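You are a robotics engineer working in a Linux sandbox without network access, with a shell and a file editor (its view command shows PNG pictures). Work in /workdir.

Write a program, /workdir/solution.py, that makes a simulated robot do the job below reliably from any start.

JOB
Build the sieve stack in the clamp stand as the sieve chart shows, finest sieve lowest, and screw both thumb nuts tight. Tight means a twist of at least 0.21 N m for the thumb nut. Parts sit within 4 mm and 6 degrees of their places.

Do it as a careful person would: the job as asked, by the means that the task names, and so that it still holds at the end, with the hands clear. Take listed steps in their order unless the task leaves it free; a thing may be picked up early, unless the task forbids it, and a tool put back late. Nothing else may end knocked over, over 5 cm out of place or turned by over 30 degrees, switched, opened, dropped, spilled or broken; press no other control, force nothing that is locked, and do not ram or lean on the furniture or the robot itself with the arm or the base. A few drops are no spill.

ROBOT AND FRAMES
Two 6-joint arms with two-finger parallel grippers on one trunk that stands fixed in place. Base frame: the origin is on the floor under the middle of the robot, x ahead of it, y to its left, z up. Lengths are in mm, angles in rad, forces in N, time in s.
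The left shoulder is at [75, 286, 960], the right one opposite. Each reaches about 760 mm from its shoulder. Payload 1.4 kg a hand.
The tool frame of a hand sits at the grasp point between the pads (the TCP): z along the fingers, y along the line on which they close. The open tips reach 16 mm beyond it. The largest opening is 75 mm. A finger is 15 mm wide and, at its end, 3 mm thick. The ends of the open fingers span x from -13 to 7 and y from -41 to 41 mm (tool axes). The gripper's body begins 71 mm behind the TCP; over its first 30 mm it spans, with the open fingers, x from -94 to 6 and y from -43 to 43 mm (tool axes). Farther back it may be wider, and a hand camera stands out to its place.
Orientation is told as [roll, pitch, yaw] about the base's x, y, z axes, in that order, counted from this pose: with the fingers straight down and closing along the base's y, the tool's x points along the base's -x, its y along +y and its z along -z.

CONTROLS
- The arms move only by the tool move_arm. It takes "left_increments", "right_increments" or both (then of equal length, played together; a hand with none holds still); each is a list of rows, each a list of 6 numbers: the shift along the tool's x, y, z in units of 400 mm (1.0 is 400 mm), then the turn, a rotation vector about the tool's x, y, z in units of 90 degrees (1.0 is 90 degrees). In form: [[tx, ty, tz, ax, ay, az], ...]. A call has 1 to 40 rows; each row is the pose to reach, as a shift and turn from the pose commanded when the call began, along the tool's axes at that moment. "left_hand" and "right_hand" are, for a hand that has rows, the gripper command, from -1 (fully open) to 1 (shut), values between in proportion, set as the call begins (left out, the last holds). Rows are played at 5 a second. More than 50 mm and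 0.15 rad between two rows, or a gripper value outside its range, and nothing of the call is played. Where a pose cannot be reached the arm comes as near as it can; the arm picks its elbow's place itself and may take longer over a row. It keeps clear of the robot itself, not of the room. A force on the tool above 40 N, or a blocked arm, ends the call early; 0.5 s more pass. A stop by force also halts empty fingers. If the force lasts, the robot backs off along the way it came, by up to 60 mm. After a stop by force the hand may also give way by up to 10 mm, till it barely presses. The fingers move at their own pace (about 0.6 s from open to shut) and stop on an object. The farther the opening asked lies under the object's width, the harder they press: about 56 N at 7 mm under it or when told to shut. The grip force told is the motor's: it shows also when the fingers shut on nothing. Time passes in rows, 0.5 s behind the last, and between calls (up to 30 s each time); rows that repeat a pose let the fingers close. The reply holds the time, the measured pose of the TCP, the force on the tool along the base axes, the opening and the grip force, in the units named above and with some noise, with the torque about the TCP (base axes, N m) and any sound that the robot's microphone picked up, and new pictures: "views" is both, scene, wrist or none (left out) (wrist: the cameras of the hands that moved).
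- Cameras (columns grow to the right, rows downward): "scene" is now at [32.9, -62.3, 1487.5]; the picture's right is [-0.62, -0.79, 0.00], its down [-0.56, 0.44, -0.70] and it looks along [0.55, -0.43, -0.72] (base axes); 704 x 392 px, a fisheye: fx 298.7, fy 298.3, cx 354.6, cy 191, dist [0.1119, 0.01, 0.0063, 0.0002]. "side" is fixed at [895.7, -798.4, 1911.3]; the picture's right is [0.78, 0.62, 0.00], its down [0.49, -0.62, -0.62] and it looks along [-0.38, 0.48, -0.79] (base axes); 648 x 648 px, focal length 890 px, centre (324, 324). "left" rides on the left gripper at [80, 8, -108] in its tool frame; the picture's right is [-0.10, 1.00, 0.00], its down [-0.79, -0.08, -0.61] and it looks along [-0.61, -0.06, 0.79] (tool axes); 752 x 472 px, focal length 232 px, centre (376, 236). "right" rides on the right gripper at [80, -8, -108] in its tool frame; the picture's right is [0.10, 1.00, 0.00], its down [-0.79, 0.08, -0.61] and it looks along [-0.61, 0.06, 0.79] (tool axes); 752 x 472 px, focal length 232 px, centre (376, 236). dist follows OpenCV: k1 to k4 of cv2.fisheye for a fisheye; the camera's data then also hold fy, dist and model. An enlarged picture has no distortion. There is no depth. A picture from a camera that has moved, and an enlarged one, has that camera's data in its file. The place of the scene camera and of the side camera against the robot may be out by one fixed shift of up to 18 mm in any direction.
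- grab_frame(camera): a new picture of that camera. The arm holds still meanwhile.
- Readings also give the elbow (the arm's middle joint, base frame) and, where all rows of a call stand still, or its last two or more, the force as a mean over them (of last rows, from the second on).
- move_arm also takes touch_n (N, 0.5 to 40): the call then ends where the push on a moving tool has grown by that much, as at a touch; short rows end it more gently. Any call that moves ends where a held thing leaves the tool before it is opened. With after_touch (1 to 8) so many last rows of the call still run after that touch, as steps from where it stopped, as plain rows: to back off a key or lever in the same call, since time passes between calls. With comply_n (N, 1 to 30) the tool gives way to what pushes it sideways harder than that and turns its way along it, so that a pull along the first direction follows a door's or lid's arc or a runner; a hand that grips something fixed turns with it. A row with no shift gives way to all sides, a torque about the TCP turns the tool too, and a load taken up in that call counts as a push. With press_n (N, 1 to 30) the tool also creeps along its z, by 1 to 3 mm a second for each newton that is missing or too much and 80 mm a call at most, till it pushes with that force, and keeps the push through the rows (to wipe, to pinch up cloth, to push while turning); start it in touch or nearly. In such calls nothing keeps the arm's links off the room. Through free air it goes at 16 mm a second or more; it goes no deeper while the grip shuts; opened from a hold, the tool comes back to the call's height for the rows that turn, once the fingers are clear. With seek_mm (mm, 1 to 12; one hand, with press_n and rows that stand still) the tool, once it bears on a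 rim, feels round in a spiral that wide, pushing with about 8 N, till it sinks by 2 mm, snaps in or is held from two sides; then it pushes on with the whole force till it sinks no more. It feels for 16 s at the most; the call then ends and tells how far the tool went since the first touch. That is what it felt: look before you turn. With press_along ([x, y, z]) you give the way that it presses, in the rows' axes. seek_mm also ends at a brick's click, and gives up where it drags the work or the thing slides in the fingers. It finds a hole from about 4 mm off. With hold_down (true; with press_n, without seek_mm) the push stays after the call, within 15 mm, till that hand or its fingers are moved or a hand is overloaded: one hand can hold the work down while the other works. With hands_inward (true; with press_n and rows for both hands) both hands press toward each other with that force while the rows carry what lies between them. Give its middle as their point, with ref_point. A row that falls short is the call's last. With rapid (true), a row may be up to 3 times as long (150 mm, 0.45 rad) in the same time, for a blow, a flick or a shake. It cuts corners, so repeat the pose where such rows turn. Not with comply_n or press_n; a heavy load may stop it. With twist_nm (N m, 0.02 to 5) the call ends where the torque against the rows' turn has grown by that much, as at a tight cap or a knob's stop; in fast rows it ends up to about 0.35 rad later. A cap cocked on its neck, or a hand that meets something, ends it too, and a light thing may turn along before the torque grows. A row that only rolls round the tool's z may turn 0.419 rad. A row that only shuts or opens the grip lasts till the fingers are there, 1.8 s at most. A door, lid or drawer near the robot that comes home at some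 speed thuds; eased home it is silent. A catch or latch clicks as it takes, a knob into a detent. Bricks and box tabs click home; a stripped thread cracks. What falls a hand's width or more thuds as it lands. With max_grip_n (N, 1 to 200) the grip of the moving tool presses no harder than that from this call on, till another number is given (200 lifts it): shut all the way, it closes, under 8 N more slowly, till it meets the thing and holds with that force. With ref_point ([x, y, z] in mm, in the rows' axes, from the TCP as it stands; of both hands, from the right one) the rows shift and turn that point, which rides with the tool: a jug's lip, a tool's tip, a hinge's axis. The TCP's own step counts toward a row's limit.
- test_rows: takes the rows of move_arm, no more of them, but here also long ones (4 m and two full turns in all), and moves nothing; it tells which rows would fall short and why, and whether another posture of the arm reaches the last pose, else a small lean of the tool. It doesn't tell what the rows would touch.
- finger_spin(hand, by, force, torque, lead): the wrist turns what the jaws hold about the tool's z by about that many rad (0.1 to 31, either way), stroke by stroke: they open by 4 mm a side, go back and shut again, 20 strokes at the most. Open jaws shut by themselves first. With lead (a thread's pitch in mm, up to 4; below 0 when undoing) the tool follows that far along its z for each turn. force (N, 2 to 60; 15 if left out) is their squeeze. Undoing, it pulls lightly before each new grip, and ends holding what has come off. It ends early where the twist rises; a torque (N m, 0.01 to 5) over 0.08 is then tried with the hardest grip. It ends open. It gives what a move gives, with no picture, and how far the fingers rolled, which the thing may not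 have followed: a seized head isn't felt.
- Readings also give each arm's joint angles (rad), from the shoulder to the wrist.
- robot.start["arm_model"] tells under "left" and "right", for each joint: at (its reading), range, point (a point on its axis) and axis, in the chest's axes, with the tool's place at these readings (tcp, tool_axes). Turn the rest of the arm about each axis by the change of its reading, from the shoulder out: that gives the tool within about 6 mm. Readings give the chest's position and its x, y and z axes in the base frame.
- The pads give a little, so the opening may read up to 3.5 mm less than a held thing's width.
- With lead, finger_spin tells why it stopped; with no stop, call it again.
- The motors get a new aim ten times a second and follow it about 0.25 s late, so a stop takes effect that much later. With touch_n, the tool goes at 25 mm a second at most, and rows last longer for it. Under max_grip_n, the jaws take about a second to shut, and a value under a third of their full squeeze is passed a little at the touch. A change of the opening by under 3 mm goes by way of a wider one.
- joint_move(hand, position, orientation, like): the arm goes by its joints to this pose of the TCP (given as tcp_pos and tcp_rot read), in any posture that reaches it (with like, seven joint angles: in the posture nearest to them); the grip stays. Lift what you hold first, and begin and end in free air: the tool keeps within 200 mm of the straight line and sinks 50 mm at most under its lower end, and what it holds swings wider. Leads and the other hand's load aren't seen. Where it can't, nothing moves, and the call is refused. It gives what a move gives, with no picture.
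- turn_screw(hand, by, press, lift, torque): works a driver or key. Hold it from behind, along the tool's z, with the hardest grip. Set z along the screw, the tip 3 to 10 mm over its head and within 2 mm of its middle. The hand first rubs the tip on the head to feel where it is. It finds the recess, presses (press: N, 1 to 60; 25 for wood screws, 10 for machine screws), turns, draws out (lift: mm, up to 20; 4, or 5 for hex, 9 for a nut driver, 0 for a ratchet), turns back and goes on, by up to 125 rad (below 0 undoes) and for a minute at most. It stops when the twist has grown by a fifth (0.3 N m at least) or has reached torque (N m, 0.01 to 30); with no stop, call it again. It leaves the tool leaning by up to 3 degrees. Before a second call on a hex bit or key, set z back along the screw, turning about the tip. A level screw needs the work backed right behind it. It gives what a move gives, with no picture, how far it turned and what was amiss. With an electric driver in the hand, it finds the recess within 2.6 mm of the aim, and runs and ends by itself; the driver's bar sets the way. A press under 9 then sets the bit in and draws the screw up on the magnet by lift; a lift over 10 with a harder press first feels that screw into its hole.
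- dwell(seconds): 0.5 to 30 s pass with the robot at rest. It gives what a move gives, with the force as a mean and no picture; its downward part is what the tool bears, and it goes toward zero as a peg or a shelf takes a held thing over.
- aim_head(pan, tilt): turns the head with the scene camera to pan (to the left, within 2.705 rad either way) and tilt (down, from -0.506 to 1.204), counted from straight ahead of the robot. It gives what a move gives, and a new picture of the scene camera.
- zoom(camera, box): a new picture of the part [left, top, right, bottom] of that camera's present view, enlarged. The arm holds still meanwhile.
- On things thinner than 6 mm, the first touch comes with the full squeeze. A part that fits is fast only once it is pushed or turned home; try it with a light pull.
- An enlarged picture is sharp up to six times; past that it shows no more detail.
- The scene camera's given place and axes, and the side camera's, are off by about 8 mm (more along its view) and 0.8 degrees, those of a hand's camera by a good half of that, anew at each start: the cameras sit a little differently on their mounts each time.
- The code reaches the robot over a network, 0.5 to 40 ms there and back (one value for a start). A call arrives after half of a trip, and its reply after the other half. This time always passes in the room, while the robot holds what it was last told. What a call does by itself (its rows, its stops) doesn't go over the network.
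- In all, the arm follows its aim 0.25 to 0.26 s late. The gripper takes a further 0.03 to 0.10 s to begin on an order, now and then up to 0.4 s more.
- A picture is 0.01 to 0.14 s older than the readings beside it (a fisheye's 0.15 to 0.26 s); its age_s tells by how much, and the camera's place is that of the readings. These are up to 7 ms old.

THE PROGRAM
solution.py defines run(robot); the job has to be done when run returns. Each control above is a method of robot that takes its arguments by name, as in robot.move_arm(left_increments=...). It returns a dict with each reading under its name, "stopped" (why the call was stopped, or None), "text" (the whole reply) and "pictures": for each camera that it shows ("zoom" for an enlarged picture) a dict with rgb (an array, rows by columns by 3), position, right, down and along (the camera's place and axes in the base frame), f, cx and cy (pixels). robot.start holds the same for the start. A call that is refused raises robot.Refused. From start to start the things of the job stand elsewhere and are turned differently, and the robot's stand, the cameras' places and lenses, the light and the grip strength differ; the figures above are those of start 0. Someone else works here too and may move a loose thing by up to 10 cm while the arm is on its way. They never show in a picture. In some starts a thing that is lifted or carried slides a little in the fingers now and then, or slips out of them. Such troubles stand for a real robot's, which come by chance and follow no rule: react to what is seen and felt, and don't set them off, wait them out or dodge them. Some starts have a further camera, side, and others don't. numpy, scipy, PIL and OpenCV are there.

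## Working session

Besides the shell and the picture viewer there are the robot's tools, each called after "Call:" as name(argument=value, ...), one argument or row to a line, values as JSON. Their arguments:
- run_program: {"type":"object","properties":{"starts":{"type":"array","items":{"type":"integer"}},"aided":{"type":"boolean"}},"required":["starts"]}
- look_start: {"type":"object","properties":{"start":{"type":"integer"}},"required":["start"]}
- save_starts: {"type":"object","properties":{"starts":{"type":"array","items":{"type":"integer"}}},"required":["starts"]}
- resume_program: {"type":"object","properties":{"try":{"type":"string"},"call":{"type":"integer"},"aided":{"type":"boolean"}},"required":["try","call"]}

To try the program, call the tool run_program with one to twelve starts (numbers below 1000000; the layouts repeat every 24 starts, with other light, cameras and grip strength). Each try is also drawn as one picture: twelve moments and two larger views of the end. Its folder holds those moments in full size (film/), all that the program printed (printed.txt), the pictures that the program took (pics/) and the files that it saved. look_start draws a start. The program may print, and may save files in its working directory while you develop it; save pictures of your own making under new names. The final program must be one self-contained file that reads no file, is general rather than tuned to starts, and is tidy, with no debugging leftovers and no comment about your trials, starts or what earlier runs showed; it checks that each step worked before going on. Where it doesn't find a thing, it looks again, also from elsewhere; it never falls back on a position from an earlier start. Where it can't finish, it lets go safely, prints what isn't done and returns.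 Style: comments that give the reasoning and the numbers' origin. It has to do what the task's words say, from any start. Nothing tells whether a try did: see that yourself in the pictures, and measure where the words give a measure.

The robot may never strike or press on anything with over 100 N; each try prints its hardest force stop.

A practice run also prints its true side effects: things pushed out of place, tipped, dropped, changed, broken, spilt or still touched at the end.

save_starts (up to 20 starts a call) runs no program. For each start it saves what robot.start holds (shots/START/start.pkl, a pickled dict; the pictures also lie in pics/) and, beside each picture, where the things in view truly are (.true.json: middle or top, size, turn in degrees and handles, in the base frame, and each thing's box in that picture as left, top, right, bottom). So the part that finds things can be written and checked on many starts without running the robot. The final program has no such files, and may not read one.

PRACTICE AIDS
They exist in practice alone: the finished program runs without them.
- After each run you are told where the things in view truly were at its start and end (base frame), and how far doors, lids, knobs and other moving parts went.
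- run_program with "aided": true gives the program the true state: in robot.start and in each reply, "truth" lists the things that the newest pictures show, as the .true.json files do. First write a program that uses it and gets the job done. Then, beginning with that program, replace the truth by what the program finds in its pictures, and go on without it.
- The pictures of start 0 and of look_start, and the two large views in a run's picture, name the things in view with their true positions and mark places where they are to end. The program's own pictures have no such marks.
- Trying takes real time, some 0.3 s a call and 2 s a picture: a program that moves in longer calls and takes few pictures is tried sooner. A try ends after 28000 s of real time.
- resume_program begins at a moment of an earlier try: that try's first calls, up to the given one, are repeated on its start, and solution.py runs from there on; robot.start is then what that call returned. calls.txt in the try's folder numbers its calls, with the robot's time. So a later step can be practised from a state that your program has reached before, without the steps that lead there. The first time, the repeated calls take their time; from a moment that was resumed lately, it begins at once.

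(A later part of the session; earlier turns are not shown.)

```bash
cd /workdir && cat src/e_arm.py src/f_plan.py
```

```text
# ---------------------------------------------------------------------------
# The arms: reach, clearance, moves and the hand's camera.
# ---------------------------------------------------------------------------

# Link lengths from robot.start["arm_model"]: the first joint's place, then the
# offset to the shoulder, upper arm, cranked forearm, wrist, hand, and the TCP
# beside the hand's axis.
ARM_BASE = np.array([60.0, 300.0, 960.0])
SHOULDER, UPPER_ARM, FOREARM, CRANK = 20.0, 264.0, np.hypot(245, 60), np.arctan2(60, 245)
WRIST, HAND, TCP_ASIDE = 73.95, 166.4, 44.0
# The joints' ranges, less 0.03 for the lead of the commands. The elbow
# always stays a little bent, and open enough for the wrist to pass the shoulder.
LOWEST = np.array([-2.5, -1.53, CRANK + 0.15, -1.536, -1.536, -2.06])
HIGHEST = np.array([2.5, 2.06, 2.9, 1.536, 1.536, 2.06])
# Friction holds each joint this far behind its command, whichever way it goes.
STICKING = np.array([0.001, 0.0055, 0.0015, 0.013, 0.009, 0.009])
WIDEST = 75.0
# Posts (x, y, top, radius) that cover the trunk's beam and the arms' feet on it.
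TRUNK = np.array([(0, y, 850, 158) for y in range(-360, 361, 60)] + [(60, y, 1020, 52) for y in (-300, 300)])


def posture(base, pose):
    """The six joint angles for a pose, and how many mm more the arm could stretch."""
    position, axes = pose
    wrist = position - HAND * axes[:, 2] - TCP_ASIDE * axes[:, 0] - base
    out = unit(flat(wrist))
    across = np.cross(Z, out)
    link = unit(axes[:, 2] - (axes[:, 2] @ across) * across)
    x, z = (wrist - WRIST * link) @ out - SHOULDER, (wrist - WRIST * link)[2]
    bend = np.arccos(np.clip((x * x + z * z - UPPER_ARM ** 2 - FOREARM ** 2) / (2 * UPPER_ARM * FOREARM), -1, 1))
    lift = np.arctan2(x, z) - np.arctan2(FOREARM * np.sin(bend), UPPER_ARM + FOREARM * np.cos(bend))
    unrolled = np.cross(across, link)
    joints = [bearing(out), lift, bend + CRANK, wrap(np.arctan2(link @ out, link[2]) - lift - bend - CRANK),
              np.arcsin(np.clip(axes[:, 2] @ across, -1, 1)),
              np.arctan2(np.cross(unrolled, axes[:, 0]) @ axes[:, 2], unrolled @ axes[:, 0])]
    return np.array(joints), UPPER_ARM + FOREARM - np.hypot(x, z)


def links(base, joints):
    """For six joint angles: the places of the elbow and of both wrist joints, and the hand's pose."""
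    swing, lift, elbow, pitch, sideways, roll = joints
    out, across = ahead(swing), ahead(swing + 90 * DEG)
    ways = np.array([np.sin(a) * out + np.cos(a) * Z for a in (lift, lift + elbow - CRANK, lift + elbow + pitch)])
    places = base + SHOULDER * out + np.cumsum(ways * [[UPPER_ARM], [FOREARM], [WRIST]], 0)
    unrolled, along = np.cross(across, ways[2]), np.cos(sideways) * ways[2] + np.sin(sideways) * across
    axes = turn(along * roll) @ np.c_[unrolled, np.cross(along, unrolled), along]
    return places, (places[2] + axes @ (TCP_ASIDE, 0, HAND), axes)


def reach_margin(base, pose):
    """How far, in mm, a pose lies inside the arm's range; 0.01 rad count as 1 mm, at the elbow as 2.5."""
    joints, stretch = posture(base, pose)
    return min(stretch, *100 * np.delete(joints - LOWEST, 2), *(100, 100, 250, 100, 100, 100) * (HIGHEST - joints))


@functools.cache
def hand_balls(side, gap):
    """Balls (x, y, z, radius) in the tool frame that cover the hand; the camera comes first."""
    balls = [(92, 9 * side, -122, 15)] + [(x, side * x / 10, -126, 8) for x in range(0, 80, 12)]
    balls += [(x, y, -86, 15) for x in (-79, -55, -33, -9) for y in (-28, 0, 28)]
    balls += [(-TCP_ASIDE, 0, -130, 42)]
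    backs, depths, thicknesses = np.array(FINGER[4:0:-1]).T
    for z in range(-65, 17, 9):
        back, thick = np.interp(z, depths, backs), np.interp(z, depths, thicknesses)
        balls += [(x, s * (gap / 2 + y), z, 0.5) for x in np.linspace(back, 7, int(2.7 - back / 10))
                  for y in (0, thick) for s in (-1, 1)]
    return np.array(balls)


def posts_of(parts):
    """Upright cylinders (x, y, top, radius) that cover these parts."""
    return np.array([(*(p.pose[0] + p.pose[1] @ (x, y, top)), radius)
                     for p in parts for x, y, radius, top in p.shape.posts]).reshape(-1, 4)


def between(a, b, step=20.0, angle=0.1):
    """Evenly spaced poses after a, up to b."""
    rotation = turn_vector(b[1] @ a[1].T)
    n = int(max(norm(b[0] - a[0]) / step, norm(rotation) / angle)) + 1
    return [(a[0] + (b[0] - a[0]) * k / n, turn(rotation * k / n) @ a[1]) for k in range(1, n + 1)]


def moved(pose, shift):
    return pose[0] + shift, pose[1]


def heading(axes):
    """The yaw of a hand."""
    return bearing(np.cross(axes[:, 1], Z))


class Arm:
    """One arm with its hand and camera. Poses are in the frame in which the parts were
    found; the readings differ from it by offset and skew, which the camera keeps up to date."""

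    def __init__(self, robot, name):
        self.robot, self.name = robot, name
        self.side = 1 if name == "left" else -1
        self.base = ARM_BASE * (1, self.side, 1)
        self.offset, self.skew = np.zeros(3), LEVEL
        self.sag = np.zeros(6)  # how far weight holds each joint off its command
        self.mount, self.calibrated = (np.zeros(3), LEVEL), False
        self.held = self.hold = None  # the part in the hand, and its pose in the tool frame
        self.taken_at = None  # where that part stood, and the offset and skew there
        self.free_height = 0.0  # the hand must rise to this before it may go anywhere else
        self.read(robot.start)
        self.aim = self.reading
        self.camera = View.of(robot.start["pictures"][name], inverse(self.reading))

    def read(self, reply):
        self.reading = (np.array(reply[self.name + "_tcp_pos"], float),
                        Rotation.from_euler("xyz", reply[self.name + "_tcp_rot"]).as_matrix() @ FINGERS_DOWN)
        self.gap = reply[self.name + "_finger_gap"]
        self.torque = reply[self.name + "_wrist_torque"][2]

    @property
    def pose(self):
        return self.reading[0] - self.offset, self.skew @ self.reading[1]

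    def as_read(self, pose):
        return pose[0] + self.offset, self.skew.T @ pose[1]

    def joints(self, pose):
        return np.clip(posture(self.base, self.as_read(pose))[0], LOWEST, HIGHEST)

    def reach(self, poses):
        return min(reach_margin(self.base, self.as_read(pose)) for pose in poses)

    def clearances(self, poses, gap, posts, bench, load=None):
        """For each pose, how far the arm and its load (shape, hold) stay from the posts
        and the trunk, and the camera, which hangs under a tilted hand, from the bench."""
        posts = np.r_[posts, TRUNK - (*self.offset, 0)]
        balls = hand_balls(self.side, round(gap))
        if load:
            rim = [(*compose(load[1], (x * X + y * Y + radius * ahead(a), LEVEL))[0], 2)
                   for x, y, radius, _ in load[0].posts for a in np.arange(0, 2 * np.pi, 8 / radius)]
            balls = np.r_[balls, rim]
        radii = np.r_[balls[:, 3], [52] * 4]  # wrist and forearm are up to 90 mm thick
        found = []
        for pose in poses:
            elbow, *wrist = links(self.base - self.offset, self.joints(pose))[0]
            at = np.r_[pose[0] + balls[:, :3] @ pose[1].T, wrist, np.linspace(wrist[0], elbow, 5)[1:3]]
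            aside = norm(at[:, None, :2] - posts[:, :2]) - posts[:, 3]
            over = at[:, None, 2] - posts[:, 2]
            apart = np.where((aside > 0) & (over > 0), np.hypot(aside, over), np.maximum(aside, over))
            found.append((apart - radii[:, None]).min(initial=at[0, 2] - radii[0] - bench))
        return np.array(found)

    def play(self, aims, opening=None, **options):
        """Command these poses, one a row."""
        if opening is not None:
            options[self.name + "_hand"] = 1 - 2 * opening / WIDEST
        aims = [aim for a, b in itertools.pairwise([self.aim, *aims]) for aim in between(a, b, 48, 0.145)]
        for first in range(0, len(aims), 40):
            steps = [compose(inverse(self.aim), aim) for aim in aims[first:first + 40]]
            options[self.name + "_increments"] = [np.r_[shift / 400, turn_vector(axes) / (90 * DEG)].tolist()
                                                  for shift, axes in steps]
            reply = self.robot.move_arm(**options)
            self.read(reply)
            short = any("out of reach" in key for key in reply)
            # After a stop the robot takes the pose that it got to as its command.
            self.aim = self.reading if reply["stopped"] or short else aims[first + len(steps) - 1]
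            if reply["stopped"]:
                self.held = None if "left the tool" in reply["stopped"] else self.held
                raise Trouble(f"the {self.name} arm was stopped ({reply['stopped']})")

    def move(self, *poses, step=12.0):
        """Go through these poses in straight lines, step mm a row. Left alone, friction and weight would
        put the hand up to 10 mm off, so each joint's command leads by what they take from it."""
        path = [self.pose]
        for pose in poses:
            path += between(path[-1], pose, step)
        joints = np.array([self.joints(pose) for pose in path])
        commands = joints[1:] + self.sag + STICKING * np.tanh(np.diff(joints, axis=0) / 0.0015)
        aims = [links(self.base, command)[1] for command in commands]
        self.play(aims + aims[-1:])
        # The sag is learnt in small steps, so that a hand that meets something does not come to press on it.
        behind = np.clip(joints[-1] - self.joints(self.pose), -0.006, 0.006)
        self.sag = np.clip(self.sag + 0.4 * behind, -0.025, 0.025)
        if norm(self.pose[0] - poses[-1][0]) > 25:
            raise Trouble(f"the {self.name} arm falls short")

    def set_opening(self, opening):
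        self.play([self.aim] * 3, opening, max_grip_n=200)

    def holding(self):
        """Whether the fingers' opening still tells of the load."""
        if self.held:
            low, high = GRIPS[self.held.shape][2]
            self.held = self.held if low < self.gap < high else None
        return self.held is not None

    def settle(self, goal, aside=1.0, up=2.0, tries=4):
        """Bring the hand within these distances of goal; each move scatters by about 0.6 mm."""
        for _ in range(tries):
            lack = goal[0] - self.pose[0]
            if norm(lack[:2]) < aside and abs(lack[2]) < up and norm(turn_vector(goal[1] @ self.pose[1].T)) < 1.2 * DEG:
                break
            self.move(goal)

    def rise(self):
        self.settle(moved(self.pose, max(0, self.free_height - self.pose[0][2]) * Z), 5, 6, 2)

    def lower(self, goal):
        """Sink to goal in steps of 6 mm. Where the hand stays 6 mm
        behind, it presses with about 4 N; it then eases off and stops."""
        for pose in between(moved(goal, (self.pose[0] - goal[0]) * Z), goal, 6):
            self.move(pose)
            if (self.pose[0] - pose[0])[2] > 6:
                return self.move(self.pose)

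    def route(self, goal, posts, bench):
        """Poses that lead to goal: straight if that is free, else drawn back or lifted on the way."""
        start = self.pose
        load = self.held and (self.held.shape, self.hold)

        high = max(start[0][2], goal[0][2])
        middle = between(start, goal, norm(goal[0] - start[0]) * 0.6 + 1e-6, 9)[0]
        routes = [[goal], [moved(start, (high - start[0][2]) * Z), moved(goal, (high - goal[0][2]) * Z), goal]]
        for back, up, home in itertools.product((0, 50, 100, 150, 200, -50), (0, 40, 80), (self.base, -1e4 * X)):
            a, b, c = (moved(pose, up * Z + back * unit(flat(home - pose[0]))) for pose in (start, middle, goal))
            routes += [[b, goal], [a, goal], [c, goal], [a, c, goal]]
        # 25 mm of room are wanted, less only near an end that has less itself.
        at_ends = self.clearances([start, goal], self.gap, posts, bench, load)
        best, most = None, -np.inf
        for route in routes:
            poses = [p for a, b in itertools.pairwise([start, *route]) for p in between(a, b, 15)]
            if self.reach(poses) > min(3, self.reach([start, goal]) - 1):
                room = self.clearances(poses, self.gap, posts, bench, load)
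                distances = norm(np.array([[position - start[0], position - goal[0]] for position, _ in poses]))
                spare = (room - (at_ends - 3 + 0.15 * distances).min(1, initial=25)).min()
                if spare > most and room.min() > min(6, at_ends.min() - 4):
                    best, most = route, spare
                if most > 0:
                    break
        if best is None or self.reach([goal]) < 0:
            raise Trouble(f"the {self.name} arm has no free way")
        return best

    def outline(self, shape, pose):
        """Points on the edges that a shape would show to the camera."""
        return pose[0] + shape.edges(pose, self.camera_pose()[0])[0] @ pose[1].T

    def view(self, points, margin):
        """An enlarged picture that shows these points, as far as the camera can, with margin mm around them."""
        to_camera = compose(self.mount, inverse(self.pose))
        points = to_camera[0] + points @ to_camera[1].T
        points = points[self.camera.shows(self.camera.pixels(points))]
        if not len(points):
            raise Trouble(f"the {self.name} hand's camera looks past its work")
        pixels = self.camera.pixels(points)
        size = np.array(self.camera.rgb.shape[1::-1])
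        border = margin * self.camera.f / ((points - self.camera.eye) @ self.camera.axes[:, 2:])
        low, high = np.maximum((pixels - border).min(0), 0), np.minimum((pixels + border).max(0), size)
        half = size / 2 * np.clip(((high - low) / size).max(), 1 / 6, 0.98)
        middle = np.clip((low + high) / 2, half + 1, size - half - 1)
        box = np.r_[middle - half, middle + half].round().astype(int).tolist()
        picture = self.robot.zoom(camera=self.name, box=box)["pictures"]["zoom"]
        view = View.of(picture)
        # The picture's own camera pose is the freshest reading of the arm.
        self.reading = compose((view.eye, view.axes), inverse((self.camera.eye, self.camera.axes)))
        view.eye, view.axes = self.camera_pose()
        return view

    def camera_pose(self):
        return compose(compose(self.pose, inverse(self.mount)), (self.camera.eye, self.camera.axes))

    def calibrate_camera(self):
        """The camera sits up to 15 mm from where it is told; the open fingertips show where.
        Where they do not stand out, the hand is turned to put something else behind them."""
        self.set_opening(WIDEST)
        best = 0.6
        for yaw in (0, -30, 60, -90):
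            if yaw:
                self.move((self.pose[0], turn(Z * yaw * DEG * self.side) @ self.pose[1]))
            tips = self.pose[0] + np.array([(7, 45, 16), (-18, -45, -12)]) @ self.pose[1].T
            fit = locate(self.view(tips, 20), FINGERTIPS, self.pose, 20, 0.5 * DEG, 0.5 * DEG)
            if fit.support > best:
                self.mount = compose(self.mount, compose(inverse(self.pose), fit.pose))
                best, self.calibrated = fit.support, True
            if best > 0.75:
                break
        if not self.calibrated:
            raise Trouble(f"the {self.name} hand's camera does not make out its fingertips")

    def in_the_way(self):
        """What rides with the hand and hides things from its camera."""
        load = [(self.held.shape, compose(self.pose, self.hold))] if self.held else []
        return [(gripper(self.gap), self.pose)] + load

    def correct(self, seen, true):
        """Take it that a thing seen at one pose truly has the other: the hand is off by as much."""
        position, axes = compose(compose(true, inverse(seen)), self.pose)
        self.offset, self.skew = self.reading[0] - position, axes @ self.reading[1].T


# ---------------------------------------------------------------------------
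# Planning: which arm takes a part, and how the hand is turned at both ends.
# ---------------------------------------------------------------------------

# For each shape: the opening that leaves it free, the one that holds it, the
# range that the opening reads when it is held, and the fingertips' height on it.
# A sieve is held from inside by spreading the fingers: around it they would not
# pass between the rods.
GRIPS = {SIEVE: (15, 42, (26, 40), 8.5), LID: (48, 0, (19, 26), 10.5), BAR: (48, 0, (20, 27), 2.5),
         SLEEVE: (44, 0, (15, 22), 3.5), NUT: (50, 0, (23, 30), 3.5)}

# The top of the stand is in reach of a tilted hand only, but beyond 52 degrees
# the camera under the hand would meet the bench.
BENCH_TILTS = np.arange(32, 53, 2) * DEG
LEVEL_TILTS = np.arange(72, 91, 2) * DEG
HOVER = 45.0  # this far over a part the fingertips clear it, wherever it truly is
RETREAT = 80.0  # this far back the fingertips are clear of the stand and the bar
LIFT_OUT = 27.0  # takes the fingertips 5 mm over the rim of the sieve that they were in
AMPLE = 14.0  # more ease than this gains nothing


def grip_on(shape, tilt):
    """The hand's pose in the frame of a part that it holds, heading along the part's x.
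    The fingertips' lowest corners lie on the part's axis, so the pads bear along its height."""
    axes = hand_axes(0, tilt)
    corner = axes @ (7, 0, 16)
    position = GRIPS[shape][3] * Z - corner
    if shape is SIEVE:
        position[0] = -1.0  # the fingers' edges then meet the rim evenly, ahead and behind
    elif tilt > BENCH_TILTS[-1]:
        position[0] = -22.0  # keeps the bar's near end out of the gripper's body
    return position, axes


def standing(position, yaw):
    return position, turn(Z * yaw)


class Carry:
    """A way to move a part: ease is the room, in mm, that its tightest spot leaves."""

    def __init__(self, ease, arm, tilt, pick_yaw, place_yaw):
        self.ease, self.arm, self.tilt, self.pick_yaw, self.place_yaw = ease, arm, tilt, pick_yaw, place_yaw


class End:
    """One end of a carry: the part's position, the hand's possible headings (any, if None),
    the stations (back, up) about it that the hand must reach, and the posts around it."""

    def __init__(self, position, yaws, stations, posts):
        self.position, self.yaws, self.stations, self.posts = position, yaws, stations, posts

    def best_yaw(self, arm, shape, tilt, bench):
        """(ease, yaw) of the best heading. 23 mm of reach and 9 mm of clearance
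        are ample, and then the heading straight out from the shoulder wins."""
        straight = bearing(self.position - arm.base)
        options = []
        for yaw in straight + np.arange(-70, 71, 7) * DEG if self.yaws is None else self.yaws:
            hand = compose(standing(self.position, yaw), grip_on(shape, tilt))
            poses = [moved(hand, up * Z - back * ahead(yaw)) for back, up in self.stations]
            ease = min(0.7 * (arm.reach(poses) - 3), AMPLE)
            if ease > 0:
                ease = min(ease, 1.6 * arm.clearances(poses, max(GRIPS[shape][:2]) - 6, self.posts, bench).min())
            options.append((ease - 2 * abs(wrap(yaw - straight)), yaw))
        return max(options)


def plan_carry(arms, shape, pick, place, bench, tilts=BENCH_TILTS):
    """The easiest way from one end to the other. The part stays level, so the tilt is the same at both."""
    carries = []
    for arm, tilt in itertools.product(arms, tilts):
        eases, yaws = zip(*(end.best_yaw(arm, shape, tilt, bench) for end in (pick, place)))
        # Between equals, a moderate tilt and the nearer arm are preferred.
        ease = (min(eases) + 0.1 * max(eases) - 0.2 * abs(tilt - tilts[3]) / DEG
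                + 0.005 * arm.side * (pick.position - place.position)[1])
        carries.append(Carry(ease, arm, tilt, *yaws))
    return max(carries, key=lambda carry: carry.ease)
```

```bash
cd /workdir && cat src/g_job.py
```

```text
# ---------------------------------------------------------------------------
# Building the stack.
# ---------------------------------------------------------------------------

# Each part's seat in the stand's frame, in the chart's order.
SEATS = ([(name, (PLATE_TOP + level * PITCH) * Z) for level, name in enumerate(BANDS)]
         + [("lid", LID_SEAT * Z), ("bar", BAR_SEAT * Z)]
         + [(name, x * X + z * Z) for name, z in (("sleeve", SLEEVE_SEAT), ("nut", THREAD_START))
            for x in (-ROD_X, ROD_X)])

# How far over its seat a part is still engaged with what is under it.
ENGAGED = {SIEVE: SPIGOT, LID: SPIGOT, BAR: ROD_TOP - BAR_SEAT, SLEEVE: ROD_TOP - SLEEVE_SEAT,
           NUT: ROD_TOP - THREAD_START}
PLAY = 0.8  # about this far a fitted part can slide on the one under it


class Job:
    """What is known of the bench, and the steps that fit the parts."""

    def __init__(self, robot):
        self.robot = robot
        self.arms = [Arm(robot, "left"), Arm(robot, "right")]
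        self.working = None  # the arm that is not parked
        self.bench = None
        self.stand = None  # its shape grows with each part that is fitted
        self.at_stand = {}  # each arm's offset and skew when it last saw the stand
        self.to_fit = list(SEATS)
        self.fitted = []  # the parts on their seats, with poses in the stand's frame
        self.riders = []  # those of them that count to the stand's shape
        self.loose = []
        self.last_left = None  # a part where it was last brought, in the stand's frame
        self.empty = []  # a place where a hand has just looked for a part in vain
        self.spots = []  # where sieves have stood: places that surely are bench

    # -- getting about --

    def posts(self, without=None):
        return posts_of([p for p in [self.stand, *self.loose] if p and p is not without])

    def facing(self):
        """The heading that goes in between the rods."""
        return wrap(bearing(self.stand.pose[1][:, 1]), np.pi)

    def travel(self, arm, goal):
        if self.working not in (None, arm):
            self.park(self.working)
        self.working, arm.free_height = arm, 0
        arm.move(*arm.route(goal, self.posts(), self.bench or 0), step=25)

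    def park(self, arm):
        """Beside the shoulder, out of the head camera's view and of the other arm's way."""
        pose = np.array([170, 450 * arm.side, 1000]) - arm.offset, hand_axes(54 * DEG * arm.side, 0)
        self.travel(arm, pose)
        self.working = None

    def park_all(self):
        for arm in self.arms:
            self.park(arm)

    def back_out(self):
        """After a step has failed: lift the hand free, and put its load back where it was taken."""
        arm = self.working
        if arm:
            arm.rise()
            if arm.holding():
                pose, arm.offset, arm.skew = arm.taken_at
                self.set_down(arm, pose)

    # -- looking --

    def head_tiles(self, pan):
        """Enlarged pictures of the bench; 130 px of the fisheye are about 350 mm there."""
        picture = self.robot.aim_head(pan=pan, tilt=0.95)["pictures"]["scene"]
        tiles = []
        for x, y in itertools.product((380, 600), (300, 40, -220, -480)):
            middle = np.clip(fisheye_pixel(picture, np.array([x, y, BENCH_HEIGHTS.mean()])), 66,
                             np.array(picture["rgb"].shape[1::-1]) - 66)
            box = np.r_[middle - 65, middle + 65].astype(int).tolist()
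            tiles.append(View.of(self.robot.zoom(camera="scene", box=box)["pictures"]["zoom"]))
        return tiles

    def survey(self):
        """Find the stand and all parts that are not yet fitted, and let each hand find the stand."""
        self.park_all()
        for pan in (-0.12, 0.15, -0.4):
            tiles = self.head_tiles(pan)
            self.bench = self.bench if self.stand else bench_height(tiles)
            for seen in find_parts(tiles, self.bench, ["stand"], []):
                # With its x always to the left, each seat stays the same from look to look.
                self.stand = Part("stand", STAND, standing(seen.pose[0], bearing(seen.pose[1][:, 0]) % np.pi))
            if self.stand:
                break
        else:
            raise Trouble("the stand is not to be seen")
        self.assemble()
        empty, self.empty = self.empty, []
        self.loose = find_parts(tiles, self.bench, [name for name, _ in self.to_fit], [self.stand, *empty])
        self.spots = self.spots or [p.pose[0] for p in self.loose if p.shape is SIEVE]
        for arm in self.arms:
            if not arm.calibrated:
                arm.calibrate_camera()
            self.meet_stand(arm)
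            if self.last_left and not any(map(self.on_stand, self.loose)):
                self.look_where_left(arm)
            if self.missing():
                self.look_from_hand(arm)

    def missing(self):
        return list((Counter(name for name, _ in self.to_fit) - Counter(p.name for p in self.loose)).elements())

    def assemble(self, without=None):
        self.riders = [part for part in self.fitted if part is not without]
        self.stand.shape = STAND
        for part in self.riders:
            self.stand.shape = self.stand.shape.joined(part.shape, part.pose[0], PLAY)

    def meet_stand(self, arm):
        """A look at the whole stand, from so far that no error of the arm matters."""
        facing = self.facing()
        arm.offset, arm.skew = np.zeros(3), LEVEL
        self.travel(arm, (self.stand.pose[0] - 150 * ahead(facing) + 150 * Z, hand_axes(facing, 50 * DEG)))
        self.sight_stand(arm, 45, angle=9 * DEG)
        self.sight_stand(arm, 10, angle=3 * DEG)

    def look_where_left(self, arm):
        """The part that was brought last may be on the stand. If there
        then is one too many of its kind, the least clear one was a mistake."""
        part = Part(self.last_left.name, self.last_left.shape, compose(self.stand.pose, self.last_left.pose))
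        if self.sight_on_stand(arm, part):
            surplus = part.name not in self.missing()
            self.loose.append(part)
            if surplus:
                self.loose.remove(min((p for p in self.loose if p.name == part.name), key=lambda p: p.support))

    def look_from_hand(self, arm):
        """Look for the missing parts from beside the stand, past what may hide them from the head."""
        beside = self.stand.pose[0] + 150 * arm.side * Y
        self.travel(arm, (beside - 130 * X + 160 * Z, hand_axes(0, 10 * DEG)))
        self.sight_stand(arm, 30)
        tiles = [arm.view(beside + [(x, y, 0)], 90) for x, y in itertools.product((-100, 80), (-110, 110))]
        self.loose += find_parts(tiles, self.bench, self.missing(), [self.stand, *self.loose])

    def hiding(self, arm, part):
        """What may hide a part from the hand's camera."""
        return arm.in_the_way() + [(p.shape, p.pose) for p in [self.stand, *self.loose]
                                   if p is not part and norm(flat(p.pose[0] - part.pose[0])) < 150]

    def sight_part(self, arm, part, reach):
        """Look at a loose part and bring the hand's position and the part's
        into agreement. On the stand it may sit cocked by up to 7 degrees."""
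        view = arm.view(arm.outline(part.shape, part.pose), reach + 3)
        tilt = 7 if self.on_stand(part) and part.shape is not BAR else 2
        fit = locate(view, part.shape, part.pose, reach, tilt * DEG, (1 + reach / 8) * DEG * (part.shape is BAR),
                     self.hiding(arm, part))
        if fit.support < chance_support(part.shape):
            self.empty = [Part("nothing", Shape([], 1.0), part.pose)] if reach > 12 else []
            raise Trouble(f"the {part.name} is not where it was seen before")
        # The height and up to 12 mm sideways are the arm's error; more means that the part lies elsewhere.
        shift = flat(fit.pose[0] - part.pose[0])
        part.pose = standing(part.pose[0] + shift - at_most(shift, 12), bearing(fit.pose[1][:, 0]))
        arm.offset = arm.offset + fit.pose[0] - part.pose[0]

    def sight_stand(self, arm, reach, seat=None, angle=1.5 * DEG):
        """Look at the stand, all of it or the level of one seat, and at the hand's load. Corrects
        the hand's pose by the stand, notes where its parts have slid to, and returns the picture."""
        stand = self.stand
        points = arm.outline(stand.shape, stand.pose)
        if seat:
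            points = points[np.abs(points[:, 2] - seat[0][2] + 10) < 55]
        if arm.held:
            points = np.r_[points, arm.outline(arm.held.shape, compose(arm.pose, arm.hold))]
        view = arm.view(points, reach)
        fit = locate_widening(view, stand.shape, stand.pose, reach, angle, angle, self.hiding(arm, stand))
        if fit.support < chance_support(stand.shape):
            raise Trouble(f"the {arm.name} hand's camera does not find the stand")
        arm.correct(fit.pose, stand.pose)
        view.eye, view.axes = arm.camera_pose()
        self.at_stand[arm] = arm.offset, arm.skew
        if fit.support > SURE:
            for number, part in enumerate(self.riders, len(STAND.bodies)):
                stand.shape.places[number] += fit.slides[number]
                part.pose = moved(part.pose, fit.slides[number])
        return view

    def sight_load(self, arm, reach, view=None):
        """See how the part lies in the fingers; it may have slid since the last look."""
        part = arm.held
        if not arm.holding():
            raise Trouble(f"the {part.name} is not in the fingers, which read {arm.gap:.0f} mm")
        view = view or arm.view(arm.outline(part.shape, compose(arm.pose, arm.hold)), reach + 6)
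        fit = locate_widening(view, part.shape, compose(arm.pose, arm.hold), reach, reach * DEG,
                              reach / 3 * DEG * (part.shape is BAR),
                              [(gripper(arm.gap), arm.pose), (self.stand.shape, self.stand.pose)])
        if fit.support < chance_support(part.shape):
            raise Trouble(f"the {part.name} does not lie in the fingers as it was taken")
        arm.hold = compose(inverse(arm.pose), fit.pose)

    def sight_fit(self, arm, seat):
        """How far the held part is from its seat: the bar at its worse hole, all else at its axis."""
        holes = np.outer((-ROD_X, ROD_X) if arm.held.shape is BAR else 0, X)
        self.sight_load(arm, 3, self.sight_stand(arm, 7, seat))
        position, axes = compose(arm.pose, arm.hold)
        return max(position - seat[0] + holes @ (axes - seat[1]).T, key=lambda miss: norm(miss[:2]))

    def sight_on_stand(self, arm, part):
        """Whether a part that was left on the stand is there. It is given the pose in which it is seen."""
        fit = locate(self.sight_stand(arm, 12, part.pose), part.shape, part.pose, 6, 7 * DEG,
                     3 * DEG * (part.shape is BAR), self.hiding(arm, part))
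        part.support = fit.support
        if fit.support > chance_support(part.shape):
            part.pose = fit.pose
        return part.pose is fit.pose

    # -- carrying --

    def pick(self, carry, part):
        arm, shape = carry.arm, part.shape
        free, holding, _, _ = GRIPS[shape]
        grip = grip_on(shape, carry.tilt)
        part.pose = standing(part.pose[0], carry.pick_yaw)
        # A level hand comes in along the bar, from beyond its end, and sees it from below.
        level = carry.tilt in LEVEL_TILTS
        approach = -1.8 * ahead(carry.pick_yaw) if level else Z

        def before(distance):
            return moved(compose(part.pose, grip), distance * approach)

        arm.set_opening(free)
        self.travel(arm, before(HOVER + 10))
        arm.free_height = before(0)[0][2] + HOVER + 10
        if self.on_stand(part):
            self.sight_stand(arm, 20)
        self.sight_part(arm, part, 8 if self.on_stand(part) else 25)
        arm.settle(before(28), 1.5, 4)
        self.sight_part(arm, part, 7)
        arm.move(before(14), before(0))
        # So near, the hand hides and shades the part; the last look is good to 2 mm without this one.
        with contextlib.suppress(Trouble):
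            self.sight_part(arm, part, 5)
        arm.settle(before(0), 1.2, 1.2)
        if norm(before(0)[0] - arm.pose[0]) > 5:
            raise Trouble(f"the {arm.name} hand does not get to the {part.name}")
        arm.set_opening(holding)
        self.loose.remove(part)
        arm.held, arm.hold = part, compose(inverse(arm.pose), part.pose)
        arm.taken_at = part.pose, arm.offset, arm.skew
        arm.rise()
        self.sight_load(arm, 6)

    def set_down(self, arm, pose):
        """Stand the load at this pose, by feel, and lift the hand clear of it."""
        goal = compose(pose, inverse(arm.hold))
        self.travel(arm, moved(goal, HOVER * Z))
        arm.free_height = goal[0][2] + HOVER + 10
        arm.lower(moved(goal, -20 * Z))
        self.release(arm, pose)
        arm.rise()

    def release(self, arm, pose):
        part, arm.held = arm.held, None
        part.pose = pose
        self.loose.append(part)
        self.note_left(part, pose)
        arm.set_opening(GRIPS[part.shape][0])

    def note_left(self, part, pose):
        at = compose(inverse(self.stand.pose), pose)
        self.last_left = Part(part.name, part.shape, at) if at[0][2] > PLATE_TOP / 2 else None

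    def bring_over(self, arm, seat, engaged):
        """Hold the part level and 4 mm clear over its seat. The joints' play moves
        it by a mm or so at each step, so the demand eases from look to look."""
        self.sight_fit(arm, seat)
        for tolerance in np.linspace(0.8, 1.6, 8) * (1 if arm.held.shape is NUT else 1.4):
            arm.settle(compose(moved(seat, (engaged + 4) * Z), inverse(arm.hold)), 0.8, 2)
            if norm(self.sight_fit(arm, seat)[:2]) < tolerance:
                return
        raise Trouble(f"the {arm.held.name} does not come to rest over its seat")

    def lower_onto(self, arm, seat, engaged):
        """Lower the part till it is surely guided and can drop the last bit by itself; pressed
        home it would shift the stack or rock the bar. What the camera judges least well
        is distance, so a part that catches is next tried a little nearer and farther."""
        for farther in (0, 0, -1.2, 1.2):
            aim = moved(seat, farther * ahead(heading(arm.pose[1])))
            self.bring_over(arm, aim, engaged)
            arm.lower(compose(moved(aim, engaged / 10 * Z), inverse(arm.hold)))
            miss = self.sight_fit(arm, seat)
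            if miss[2] < max(2.5, engaged / 2) and norm(miss[:2]) < 6:
                return
            arm.rise()
        raise Trouble(f"the {arm.held.name} stops {norm(miss):.0f} mm from its seat")

    def set_on_stand(self, carry, position, engaged):
        arm, part = carry.arm, carry.arm.held
        seat = standing(position, carry.place_yaw)

        def over(height, back=0):
            return compose(moved(seat, height * Z - back * ahead(self.facing())), inverse(arm.hold))

        # A level hand's camera looks upward, and sees enough of the stand to find it
        # only from below the seat. It then keeps it in sight in short stages.
        level = carry.tilt in LEVEL_TILTS
        arm.offset, arm.skew = self.at_stand[arm]
        self.travel(arm, over(-25, 80) if level else over(engaged + 22, 70))
        self.sight_load(arm, 5, self.sight_stand(arm, 20, angle=2 * DEG))
        for height, back in ((-10, 70), (engaged - 15, 60), (engaged + 8, 35)) if level else ():
            arm.settle(over(height, back), 4, 4)
            self.sight_stand(arm, 10)
        arm.settle(over(engaged + 13, 35 if level else 65), 6, 4)
        arm.move(over(engaged + 12))
        arm.free_height = over(engaged + 12)[0][2]
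        self.note_left(part, seat)
        self.lower_onto(arm, seat, engaged)
        self.release(arm, seat)
        if part.shape is SIEVE:
            # Tilting on by 4 degrees wins back the reach that rising costs.
            arm.settle((arm.pose[0] + LIFT_OUT * Z, arm.pose[1] @ turn(-4 * DEG * Y)), 4, 4)
        arm.move(moved(arm.pose, 6 * Z), moved(arm.pose, 6 * Z - RETREAT * ahead(heading(arm.pose[1]))))
        arm.free_height = 0

    # -- choosing the way --

    def fit_next(self):
        name, at = self.to_fit[0]
        position = compose(self.stand.pose, (at, LEVEL))[0]
        if SHAPES[name] in (SIEVE, LID) and self.fitted:
            # The play in the sieve below is used to bring the stack back to the stand's axis.
            aside = flat(self.stand.pose[1] @ self.fitted[-1].pose[0])
            position = position + aside - at_most(aside, PLAY)
        candidates = [p for p in self.loose if p.name == name]
        if not candidates:
            raise Trouble(f"the {name} is not to be seen")
        # One that is left on the stand must be put right before another of its kind comes.
        candidates = [p for p in candidates if self.on_stand(p)] or candidates
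        part = candidates[0]
        if not self.sits(part, position):
            carry, part = (self.carry_for_bar if name == "bar" else self.carry_for)(candidates, position)
            self.pick(carry, part)
            self.set_on_stand(carry, position, ENGAGED[part.shape])
            if not (self.sight_on_stand(carry.arm, part) and self.sits(part, position)):
                raise Trouble(f"the {name} does not sit on its seat")
        self.loose.remove(part)
        seen = compose(inverse(self.stand.pose), part.pose)[0]
        self.fitted.append(Part(name, part.shape, (at + at_most(flat(seen - at), 2.5), LEVEL)))
        self.last_left = None
        self.to_fit.pop(0)
        self.assemble()

    def sits(self, part, position):
        """A part that has missed its rim or rod stands at least 3 mm too high, leans
        by 6 degrees or lies over 10 mm aside; a bar may also lie across the rods' line."""
        miss = part.pose[0] - position
        across = part.shape is BAR and abs(part.pose[1][:, 0] @ self.stand.pose[1][:, 1]) > 0.1
        return abs(miss[2]) < 2.2 and norm(miss) < 7 and lean(part.pose[1]) < 5 * DEG and not across

    def on_stand(self, part):
        return part.pose[0][2] > self.bench + PLATE_TOP / 2

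    def end_at(self, part, position=None):
        """Where a part is taken, or another position for it. The hand's camera
        is not on the rods there, so they are given 8 mm more room."""
        along, posts = bearing(part.pose[1][:, 0]), self.posts(part)
        if not self.on_stand(part):
            posts[posts[:, 3] < 5, 3] += 8
        return End(part.pose[0] if position is None else position,
                   (along, along + np.pi) if part.shape is BAR else None, ((0, 0), (0, 28), (0, HOVER + 10)), posts)

    def carry_for(self, candidates, position):
        """The easiest carry to a seat, and its part. Where no arm reaches both, the
        part is first stood on a free spot from which the other arm can take it."""
        shape = candidates[0].shape
        yaws = self.facing() + np.arange(-24, 25, 4) * DEG if shape in (SIEVE, LID) else None
        seat = End(position, yaws, [(back, ENGAGED[shape] + 13) for back in (0, RETREAT)], self.posts())
        direct, part = max(((plan_carry(self.arms, shape, self.end_at(p), seat, self.bench), p) for p in candidates),
                           key=lambda option: option[0].ease)
        relays = []
        for spot in self.spots if direct.ease < 5 else ():
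            if all(norm(spot - p.pose[0]) > 80 for p in [self.stand, *self.loose]):
                stop = self.end_at(part, spot)
                legs = [plan_carry(self.arms, shape, *ends, self.bench)
                        for ends in ((self.end_at(part), stop), (stop, seat))]
                relays.append((min(leg.ease for leg in legs), spot, legs))
        ease, spot, legs = max(relays, key=lambda relay: relay[0], default=(-np.inf, None, None))
        if ease < direct.ease + 2:
            return direct, part
        self.pick(legs[0], part)
        self.set_down(legs[0].arm, standing(spot, legs[0].place_yaw))
        return legs[1], part

    def carry_for_bar(self, candidates, position):
        """Only a nearly level hand can hold the bar along the rods' line over their tips, and
        such a hand cannot reach down to the bench. So the bar is first laid on the lid's knob,
        across the rods' line. Returns the carry from there onto the rods."""
        bar, = candidates
        posts, facing = self.posts(bar), self.facing()
        stations = (0, ENGAGED[BAR] + 15), (0, 10), (RETREAT, 10)

        def onto_rods(*yaws):
            rods = End(position, (facing - 90 * DEG, facing + 90 * DEG), stations, posts)
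            return plan_carry(self.arms, BAR, End(position, yaws, stations, posts), rods, self.bench, LEVEL_TILTS)

        def onto_knob(yaw):
            return plan_carry(self.arms, BAR, self.end_at(bar), End(position, [yaw], stations[1:], posts), self.bench)

        if self.on_stand(bar):
            return onto_rods(*self.end_at(bar).yaws), bar
        lay, thread = max(((onto_knob(yaw), onto_rods(yaw)) for yaw in facing + np.arange(-40, 41, 10) * DEG),
                          key=lambda pair: min(carry.ease for carry in pair))
        self.pick(lay, bar)
        self.set_on_stand(lay, position, 0)
        return thread, bar
```

```bash
cd /workdir && cat src/h_nuts.py src/i_run.py src/d_survey.py
```

```text
# ---------------------------------------------------------------------------
# Screwing the nuts down.
# ---------------------------------------------------------------------------

THREAD_PITCH = 1.25  # M8
NUT_TILT = 74 * DEG  # gives the longest swings, 105 to 140 degrees
NUT_OPENING = 46.0  # 9 mm of room on each side of the head while the hand swings back
TIGHT = 0.26  # N m: the 0.21 that is asked for, and twice the reading's noise on top
HOME = 0.42  # N m: as much again as rubbing on the sleeve can take before the nut is home
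PIN = -20 * Z  # a command this much too low pins the stand to the bench with about 12 N


class Swing:
    """No hand can stand upright over a rod, so a nut is taken from the side and turned
    by swinging the whole hand about it, stroke by stroke, clockwise as seen from above."""

    def __init__(self, job, nut):
        self.job, self.nut = job, nut
        self.arm, arc = max(self.free_arcs(), key=lambda option: len(option[1]))
        # The wrist's play is taken up in the first 8 degrees, before the fingers shut.
        self.yaws = np.linspace(arc[0] - 8 * DEG, arc[-1], 6)
        self.entry = arc[0] - min(45 * DEG, (arc[0] - arc[-1]) / 2)
        self.aims = []  # the commands for the turning point and for each of the yaws
        self.at_start = None  # the arm's offset and skew where a stroke begins
        self.friction = []  # the twist that the joints' friction alone shows

    def place(self):
        return compose(self.job.stand.pose, self.nut.pose)

    def grip(self, yaw, back=0):
        """The head's middle lies 10 mm up, and 3 mm beyond the TCP it is well within the pads."""
        return self.place()[0] + 10 * Z - (3 + back) * ahead(yaw), hand_axes(yaw, NUT_TILT)

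    def free_arcs(self):
        job = self.job
        posts = job.posts()
        posts = posts[norm(posts[:, :2] - self.place()[0][:2]) > 6]
        yaws = job.facing() + np.arange(100, -101, -5) * DEG
        poses = [self.grip(yaw) for yaw in yaws]
        for arm in job.arms:
            free = arm.clearances(poses, NUT_OPENING, posts, job.bench) > 9
            free &= [arm.reach([pose]) > 12 for pose in poses]
            for arc in np.split(np.arange(len(yaws)), np.flatnonzero(np.diff(free)) + 1):
                yield arm, yaws[arc[free[arc]]]

    def look(self, reach=10):
        """Correct the hand's pose by the stand and the nut, and return the nut's height over its sleeve."""
        view = self.job.sight_stand(self.arm, reach, self.place())
        nut = Part("nut", NUT, self.place())
        fit = locate(view, NUT, nut.pose, 2.5, 0.5 * DEG, 0, self.job.hiding(self.arm, nut))
        if fit.support < chance_support(NUT):
            raise Trouble("the nut is not to be seen on its rod")
        shift = fit.pose[0] - nut.pose[0]
        self.arm.correct(moved(nut.pose, flat(shift) / 2), nut.pose)
        self.nut.pose = moved(self.nut.pose, shift * Z)
        return self.nut.pose[0][2] - NUT_SEAT

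    def lack(self, yaw):
        return self.grip(yaw)[0] - self.arm.pose[0]

    def sweep(self, aims, angle):
        """Command these poses in turn, at this angle a row."""
        rows = [pose for a, b in itertools.pairwise([self.arm.aim, *aims]) for pose in between(a, b, 12, angle)]
        self.arm.play(rows + rows[-1:])

    def __enter__(self):
        """Put the open fingers around the nut."""
        job, arm = self.job, self.arm
        arm.set_opening(NUT_OPENING)
        job.travel(arm, self.grip(self.entry, 70))
        job.assemble(without=self.nut)
        job.sight_stand(arm, 25)
        arm.settle(self.grip(self.entry, 35), 2, 3)
        self.look(8)
        arm.settle(self.grip(self.entry), 2, 3)
        return self

    def rehearse(self):
        """A light push tips the stand, so the swing is first made with open
        fingers, to learn the commands that keep them centred on the nut."""
        arm = self.arm
        self.look()
        arm.move(self.grip(self.yaws[0] + 8 * DEG))
        self.aims = [arm.aim]
        for yaw in self.yaws:
            arm.move(self.grip(yaw))
            self.friction.append(arm.torque)
            self.look()
            self.aims.append(moved(arm.aim, self.lack(yaw)))
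            self.at_start = self.at_start or (arm.offset, arm.skew)

    def __exit__(self, *_):
        arm = self.arm
        arm.set_opening(NUT_OPENING)
        arm.settle(self.grip(self.entry), 3, 4)
        arm.move(self.grip(self.entry, 85))
        self.job.assemble()

    def swing_back(self):
        """Go to where a stroke begins. Returns the nut's height."""
        now = heading(self.arm.aim[1])
        self.sweep([aim for aim in self.aims[::-1] if heading(aim[1]) > now], 0.14)
        self.sweep(self.aims[1:2], 0.08)
        self.arm.offset, self.arm.skew = self.at_start
        height = self.look()
        self.at_start = self.arm.offset, self.arm.skew
        lack = self.lack(self.yaws[0])
        self.aims = [moved(aim, 0.6 * lack) for aim in self.aims]
        return height

    def shut(self, force):
        self.arm.play(self.aims[1:2] * 2)
        self.arm.play(self.aims[1:2], 0, max_grip_n=force)
        low, high = GRIPS[NUT][2]
        if not low < self.arm.gap < high:
            raise Trouble(f"the fingers read {self.arm.gap:.0f} mm on the nut")

    def stroke(self):
        """With 4 N the fingers slide on the nut sooner than drag the stand, and sinking
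        by 1 mm from yaw to yaw they rather press it onto the bench than lift it."""
        self.shut(4)
        self.sweep([moved(aim, -k * Z) for k, aim in enumerate(self.aims[2:], 1)], 0.09)
        self.arm.set_opening(NUT_OPENING)

    def run_down(self):
        """Turn the nut till it just meets its sleeve."""
        advance = THREAD_PITCH * np.ptp(self.yaws) / (2 * np.pi)
        for _ in range(2 * int((THREAD_START - NUT_SEAT) / advance)):
            height = self.swing_back()
            if height > advance / 2:
                self.stroke()
            if height < 1.5 * advance:
                return
        raise Trouble(f"the nut stays {height:.1f} mm over its sleeve")

    def stand_turns_along(self):
        """Whether the hand has turned 5 degrees less against the stand than its motors tell."""
        self.job.sight_stand(self.arm, 15, self.place(), 3 * DEG)
        return turn_vector(self.arm.skew @ self.at_start[1].T)[2] > 5 * DEG

    def firm_stroke(self):
        """Turn with the hardest grip, and read the twist every 5 degrees, so that the
        stand cannot be turned by much more. Returns the twist if the nut got tight."""
        self.shut(200)
        self.sweep([moved(self.aims[1], PIN)], 0.06)
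        for aim in [pose for a, b in itertools.pairwise(self.aims[1:]) for pose in between(a, b, 50, 5.5 * DEG)]:
            self.sweep([moved(aim, PIN)], 0.06)
            twist = self.arm.torque - np.mean(self.friction)
            tight = twist > HOME or twist > TIGHT and self.stand_turns_along()
            if tight:
                break
        self.sweep([aim], 0.06)
        self.arm.set_opening(NUT_OPENING)
        return twist if tight else None

    def tighten(self):
        # Two turns take up far more than any slack that is left in the stack.
        for _ in range(int(4 * np.pi / np.ptp(self.yaws)) + 1):
            self.swing_back()
            twist = self.firm_stroke()
            if twist:
                print(f"A nut is tight at {twist:.2f} N m.")
                return
        raise Trouble("the twist on the nut does not rise")


def screw(job, which, *stages):
    """Take a nut, the right (0) or the left (1), through these stages."""
    with Swing(job, [part for part in job.fitted if part.shape is NUT][which]) as swing:
        swing.rehearse()
        for stage in stages:
            stage(swing)


# ---------------------------------------------------------------------------
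# The whole job.
# ---------------------------------------------------------------------------

TRIES = 5


def steps_of(job):
    """The steps as (what they do, how). The bar rocks on the lid's knob, so neither nut
    gets tight before both are down; and as one gets tight, the stand may turn a little."""
    return [("find the parts", job.survey),
            *((f"fit the {name}", job.fit_next) for name, _ in SEATS),
            ("run the right nut down", lambda: screw(job, 0, Swing.run_down)),
            ("screw the left nut tight", lambda: screw(job, 1, Swing.run_down, Swing.tighten)),
            ("find the stand again", job.survey),
            ("screw the right nut tight", lambda: screw(job, 0, Swing.tighten)),
            ("look the finished stack over", job.survey)]


def attempt(job, what, step):
    """Do a step. After a failure the hand is emptied and all is looked for anew."""
    for failures in range(TRIES):
        try:
            if failures:
                job.back_out()
                job.survey()
            step()
            return True
        except (Trouble, job.robot.Refused) as trouble:
            print(f"Could not {what}: {trouble}.")
    return False


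def clear_hands(job):
    """Put down whatever is held and park the arms."""
    for step in (job.back_out, job.park_all):
        try:
            step()
        except (Trouble, job.robot.Refused) as trouble:
            print(f"Could not clear the hands: {trouble}.")


def run(robot):
    job = Job(robot)
    steps = steps_of(job)
    while steps and attempt(job, *steps[0]):
        steps.pop(0)
    clear_hands(job)
    if steps:
        print("Not done: " + ", ".join(what for what, _ in steps) + ".")
    else:
        print("The stack is built and both nuts are tight.")
# ---------------------------------------------------------------------------
# Finding the parts with the head camera.
# ---------------------------------------------------------------------------

BENCH_AREA = (240, 720, -620, 420)  # x and y limits: what the arms can reach of a bench ahead
BENCH_HEIGHTS = np.arange(690, 871, 15)  # 15 changes a rim's size in the picture by 2 %

# The chart's order from the bottom up, and the colour of each label band in the shade.
BANDS = {"pan": (10, 8, 6), "0.125 mm sieve": (74, 63, 48), "0.25 mm sieve": (37, 18, 54),
         "0.5 mm sieve": (12, 16, 27), "1 mm sieve": (18, 27, 11), "2 mm sieve": (110, 84, 10),
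         "4 mm sieve": (50, 10, 6)}

SHAPES = dict.fromkeys(BANDS, SIEVE) | {"stand": STAND, "lid": LID, "bar": BAR, "sleeve": SLEEVE, "nut": NUT}

# For each shape: the height of the face by which it is spotted from above, and
# the turn after which it looks the same again.
FACES = {SIEVE: (29, 0), STAND: (16, np.pi), BAR: (12, np.pi), LID: (8, 0), NUT: (15, 0), SLEEVE: (16, 0)}
PLAN_SCALE = 0.55  # the search runs at about 1 px a mm, the head camera's sharpness
SPOTTED = 0.44  # the support that chance can give somewhere on a whole bench


class Part:
    def __init__(self, name, shape, pose, support=0.0):
        self.name, self.shape, self.pose, self.support = name, shape, pose, support


def fisheye_pixel(picture, point):
    x, y, z = ((point - picture["position"]) @ picture[k] for k in ("right", "down", "along"))
    angle = np.arctan2(np.hypot(x, y), z)
    angle *= 1 + sum(k * angle ** (2 * i + 2) for i, k in enumerate(picture["dist"]))
    return np.array([picture["cx"], picture["cy"]]) + picture["f"] * angle * unit(np.array([x, y]))


def plan_view(tiles, height):
    """Join pictures from one eye into one that looks straight down, at 1.6 px a mm
    on the given level. In it every level circle is a true circle."""
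    k, eye, (x0, x1, y0, y1) = 1.6, tiles[0].eye, BENCH_AREA
    size = int(k * (y1 - y0)), int(k * (x1 - x0))
    u, v = np.meshgrid(np.linspace(0, size[0], 3), np.linspace(0, size[1], 3))
    marks = np.stack([x1 - (v + 0.5) / k, y1 - (u + 0.5) / k, 0 * u + height], -1).reshape(-1, 3)
    total = 0
    for tile in tiles:
        rows, columns = (np.minimum(np.arange(n), np.arange(n)[::-1]) for n in tile.rgb.shape[:2])
        fade = np.minimum(np.minimum.outer(rows, columns), 60).astype(np.float32)[..., None]
        warp = cv2.findHomography(tile.pixels(marks), np.c_[u.ravel(), v.ravel()])[0]
        total = total + cv2.warpPerspective(np.dstack([tile.rgb * fade, fade]), warp, size)
    return View(total[..., :3] / (total[..., 3:] + 1e-6), eye, np.c_[-Y, -X, -Z],
                k * (eye[2] - height), (k * (y1 - eye[1]), k * (x1 - eye[0])))


def slide_scores(maps, pixels, normals, span):
    """The mean edge clearness under an outline, for every shift of it up to span (x, y)."""
    height, width = maps[0].shape
    total = np.zeros((2 * span[1] + 1, 2 * span[0] + 1), np.float32)
    for (u, v), k in zip((np.round(pixels).astype(int) - span).tolist(), direction_bins(normals)):
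        u0, v0, u1, v1 = max(u, 0), max(v, 0), min(u + total.shape[1], width), min(v + total.shape[0], height)
        if u0 < u1 and v0 < v1:
            total[v0 - v:v1 - v, u0 - u:u1 - u] += maps[k][v0:v1, u0:u1]
    return total / max(len(pixels), 1)


def peaks(scores, count, apart):
    """The best local maxima of a map, as (score, (x, y))."""
    v, u = np.nonzero(scores >= np.maximum(cv2.dilate(scores, np.ones((2 * apart + 1,) * 2)), 1e-3))
    return [(scores[v[i], u[i]], np.array([u[i], v[i]])) for i in np.argsort(-scores[v, u])[:count]]


def spot(view, maps, shape, bench, count):
    """Likely poses of a shape on the bench, best first, by its face seen from above."""
    (face, period), scale = FACES[shape], PLAN_SCALE
    points, tangents, _ = shape.edges((np.zeros(3), LEVEL), 1e4 * Z)
    on_face = np.abs(points[:, 2] - face) < 2.1
    middle = np.array([np.mean(BENCH_AREA[:2]), np.mean(BENCH_AREA[2:]), bench])
    span = np.array(maps[0].shape[::-1]) // 2
    mm = (view.eye[2] - bench - face) / view.f / scale
    found = []
    for yaw in np.arange(0, period + 1e-6, 2 * DEG):
        pixels, normals = view.outline((middle, turn(Z * yaw)), points[on_face][::2], tangents[on_face][::2])
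        for score, at in peaks(slide_scores(maps, (pixels + 0.5) * scale - 0.5, normals, span), count, 5):
            found.append((score, (middle + view.axes[:, :2] @ (at - span) * mm, turn(Z * yaw))))
    return sorted(found, key=lambda f: -f[0])[:count]


def wall_colours(view, shape, pose, radius, heights):
    """Colours of a round part's near wall at this radius and these heights."""
    facing = bearing((view.eye - pose[0]) @ pose[1])
    points = pose[0] + np.array([radius * ahead(facing + a) + z * Z
                                 for a in np.linspace(-1, 1, 31) for z in heights]) @ pose[1].T
    pixels = view.pixels(points)
    pixels = pixels[~shape.hides(pose, points, view.eye) & view.shows(pixels)]
    return view.colours(pixels) if len(pixels) else np.full((1, 3), 128.0)


def band_mismatch(view, pose, names):
    """How unlike the named sieves' colours a band is. Hue counts more than
    brightness, and only the best quarter counts, as lettering covers much of it."""
    band = wall_colours(view, SIEVE, pose, 27.5, (13.5, 15, 17, 19, 21, 22.5))
    apart = np.log(band + 12)[:, None] - np.log(np.array([BANDS[name] for name in names]) + 12)
    brighter = apart.mean(-1)
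    return np.percentile(np.hypot(norm(apart - brighter[..., None]), 0.45 * brighter), 25, axis=0)


def colour_suits(view, shape, pose):
    """Lid and nuts are brass, with far less blue than the bench; sleeves are black."""
    if shape is SLEEVE:
        return np.median(wall_colours(view, shape, pose, 10, (5, 8, 11))) < 70
    if shape in (LID, NUT):
        wall = (12, (12, 15, 18)) if shape is LID else (14, (8, 10, 12))
        red, _, blue = np.median(wall_colours(view, shape, pose, *wall), 0)
        return blue < 0.42 * red
    return True


def bench_height(tiles):
    """The rims' known size tells how far away the bench is."""
    view = plan_view(tiles, BENCH_HEIGHTS.mean())
    maps = view.edge_maps(PLAN_SCALE)
    rims = max((spot(view, maps, SIEVE, height, 5) for height in BENCH_HEIGHTS),
               key=lambda rims: sum(score for score, _ in rims))
    return np.median([refine(view, SIEVE, pose, pose, (20, 20, 20, 0, 0, 0)).pose[0][2]
                      for _, pose in rims])


def find_parts(tiles, bench, names, known):
    """Those of the named parts that stand upright on the bench, apart from the known ones."""
    view = plan_view(tiles, bench)
    maps = view.edge_maps(PLAN_SCALE)
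    parts = []
    for shape, (_, period) in FACES.items():
        wanted = [name for name in names if SHAPES[name] is shape]
        spread = (3, 3, 0.1, 0, 0, 0.01 * period)
        likely = spot(view, maps, shape, bench, 5 if period else len(wanted) + 16) if wanted else []
        found = []
        for fit in sorted((refine(view, shape, pose, pose, spread) for _, pose in likely), key=lambda f: -f.support):
            middle = fit.pose[0][None] + 8 * Z
            taken = any(norm(fit.pose[0] - p.pose[0]) < 18 or p.shape.hides(p.pose, middle, view.eye)[0]
                        for p in known + parts + found)
            if (len(found) < len(wanted) and not taken and fit.support > SPOTTED
                    and colour_suits(view, shape, fit.pose)):
                found.append(Part(wanted[0], shape, fit.pose, fit.support))
        if shape is SIEVE and found:
            for i, j in zip(*linear_sum_assignment([band_mismatch(view, p.pose, wanted) for p in found])):
                found[i].name = wanted[j]
        parts += found
    return parts
```

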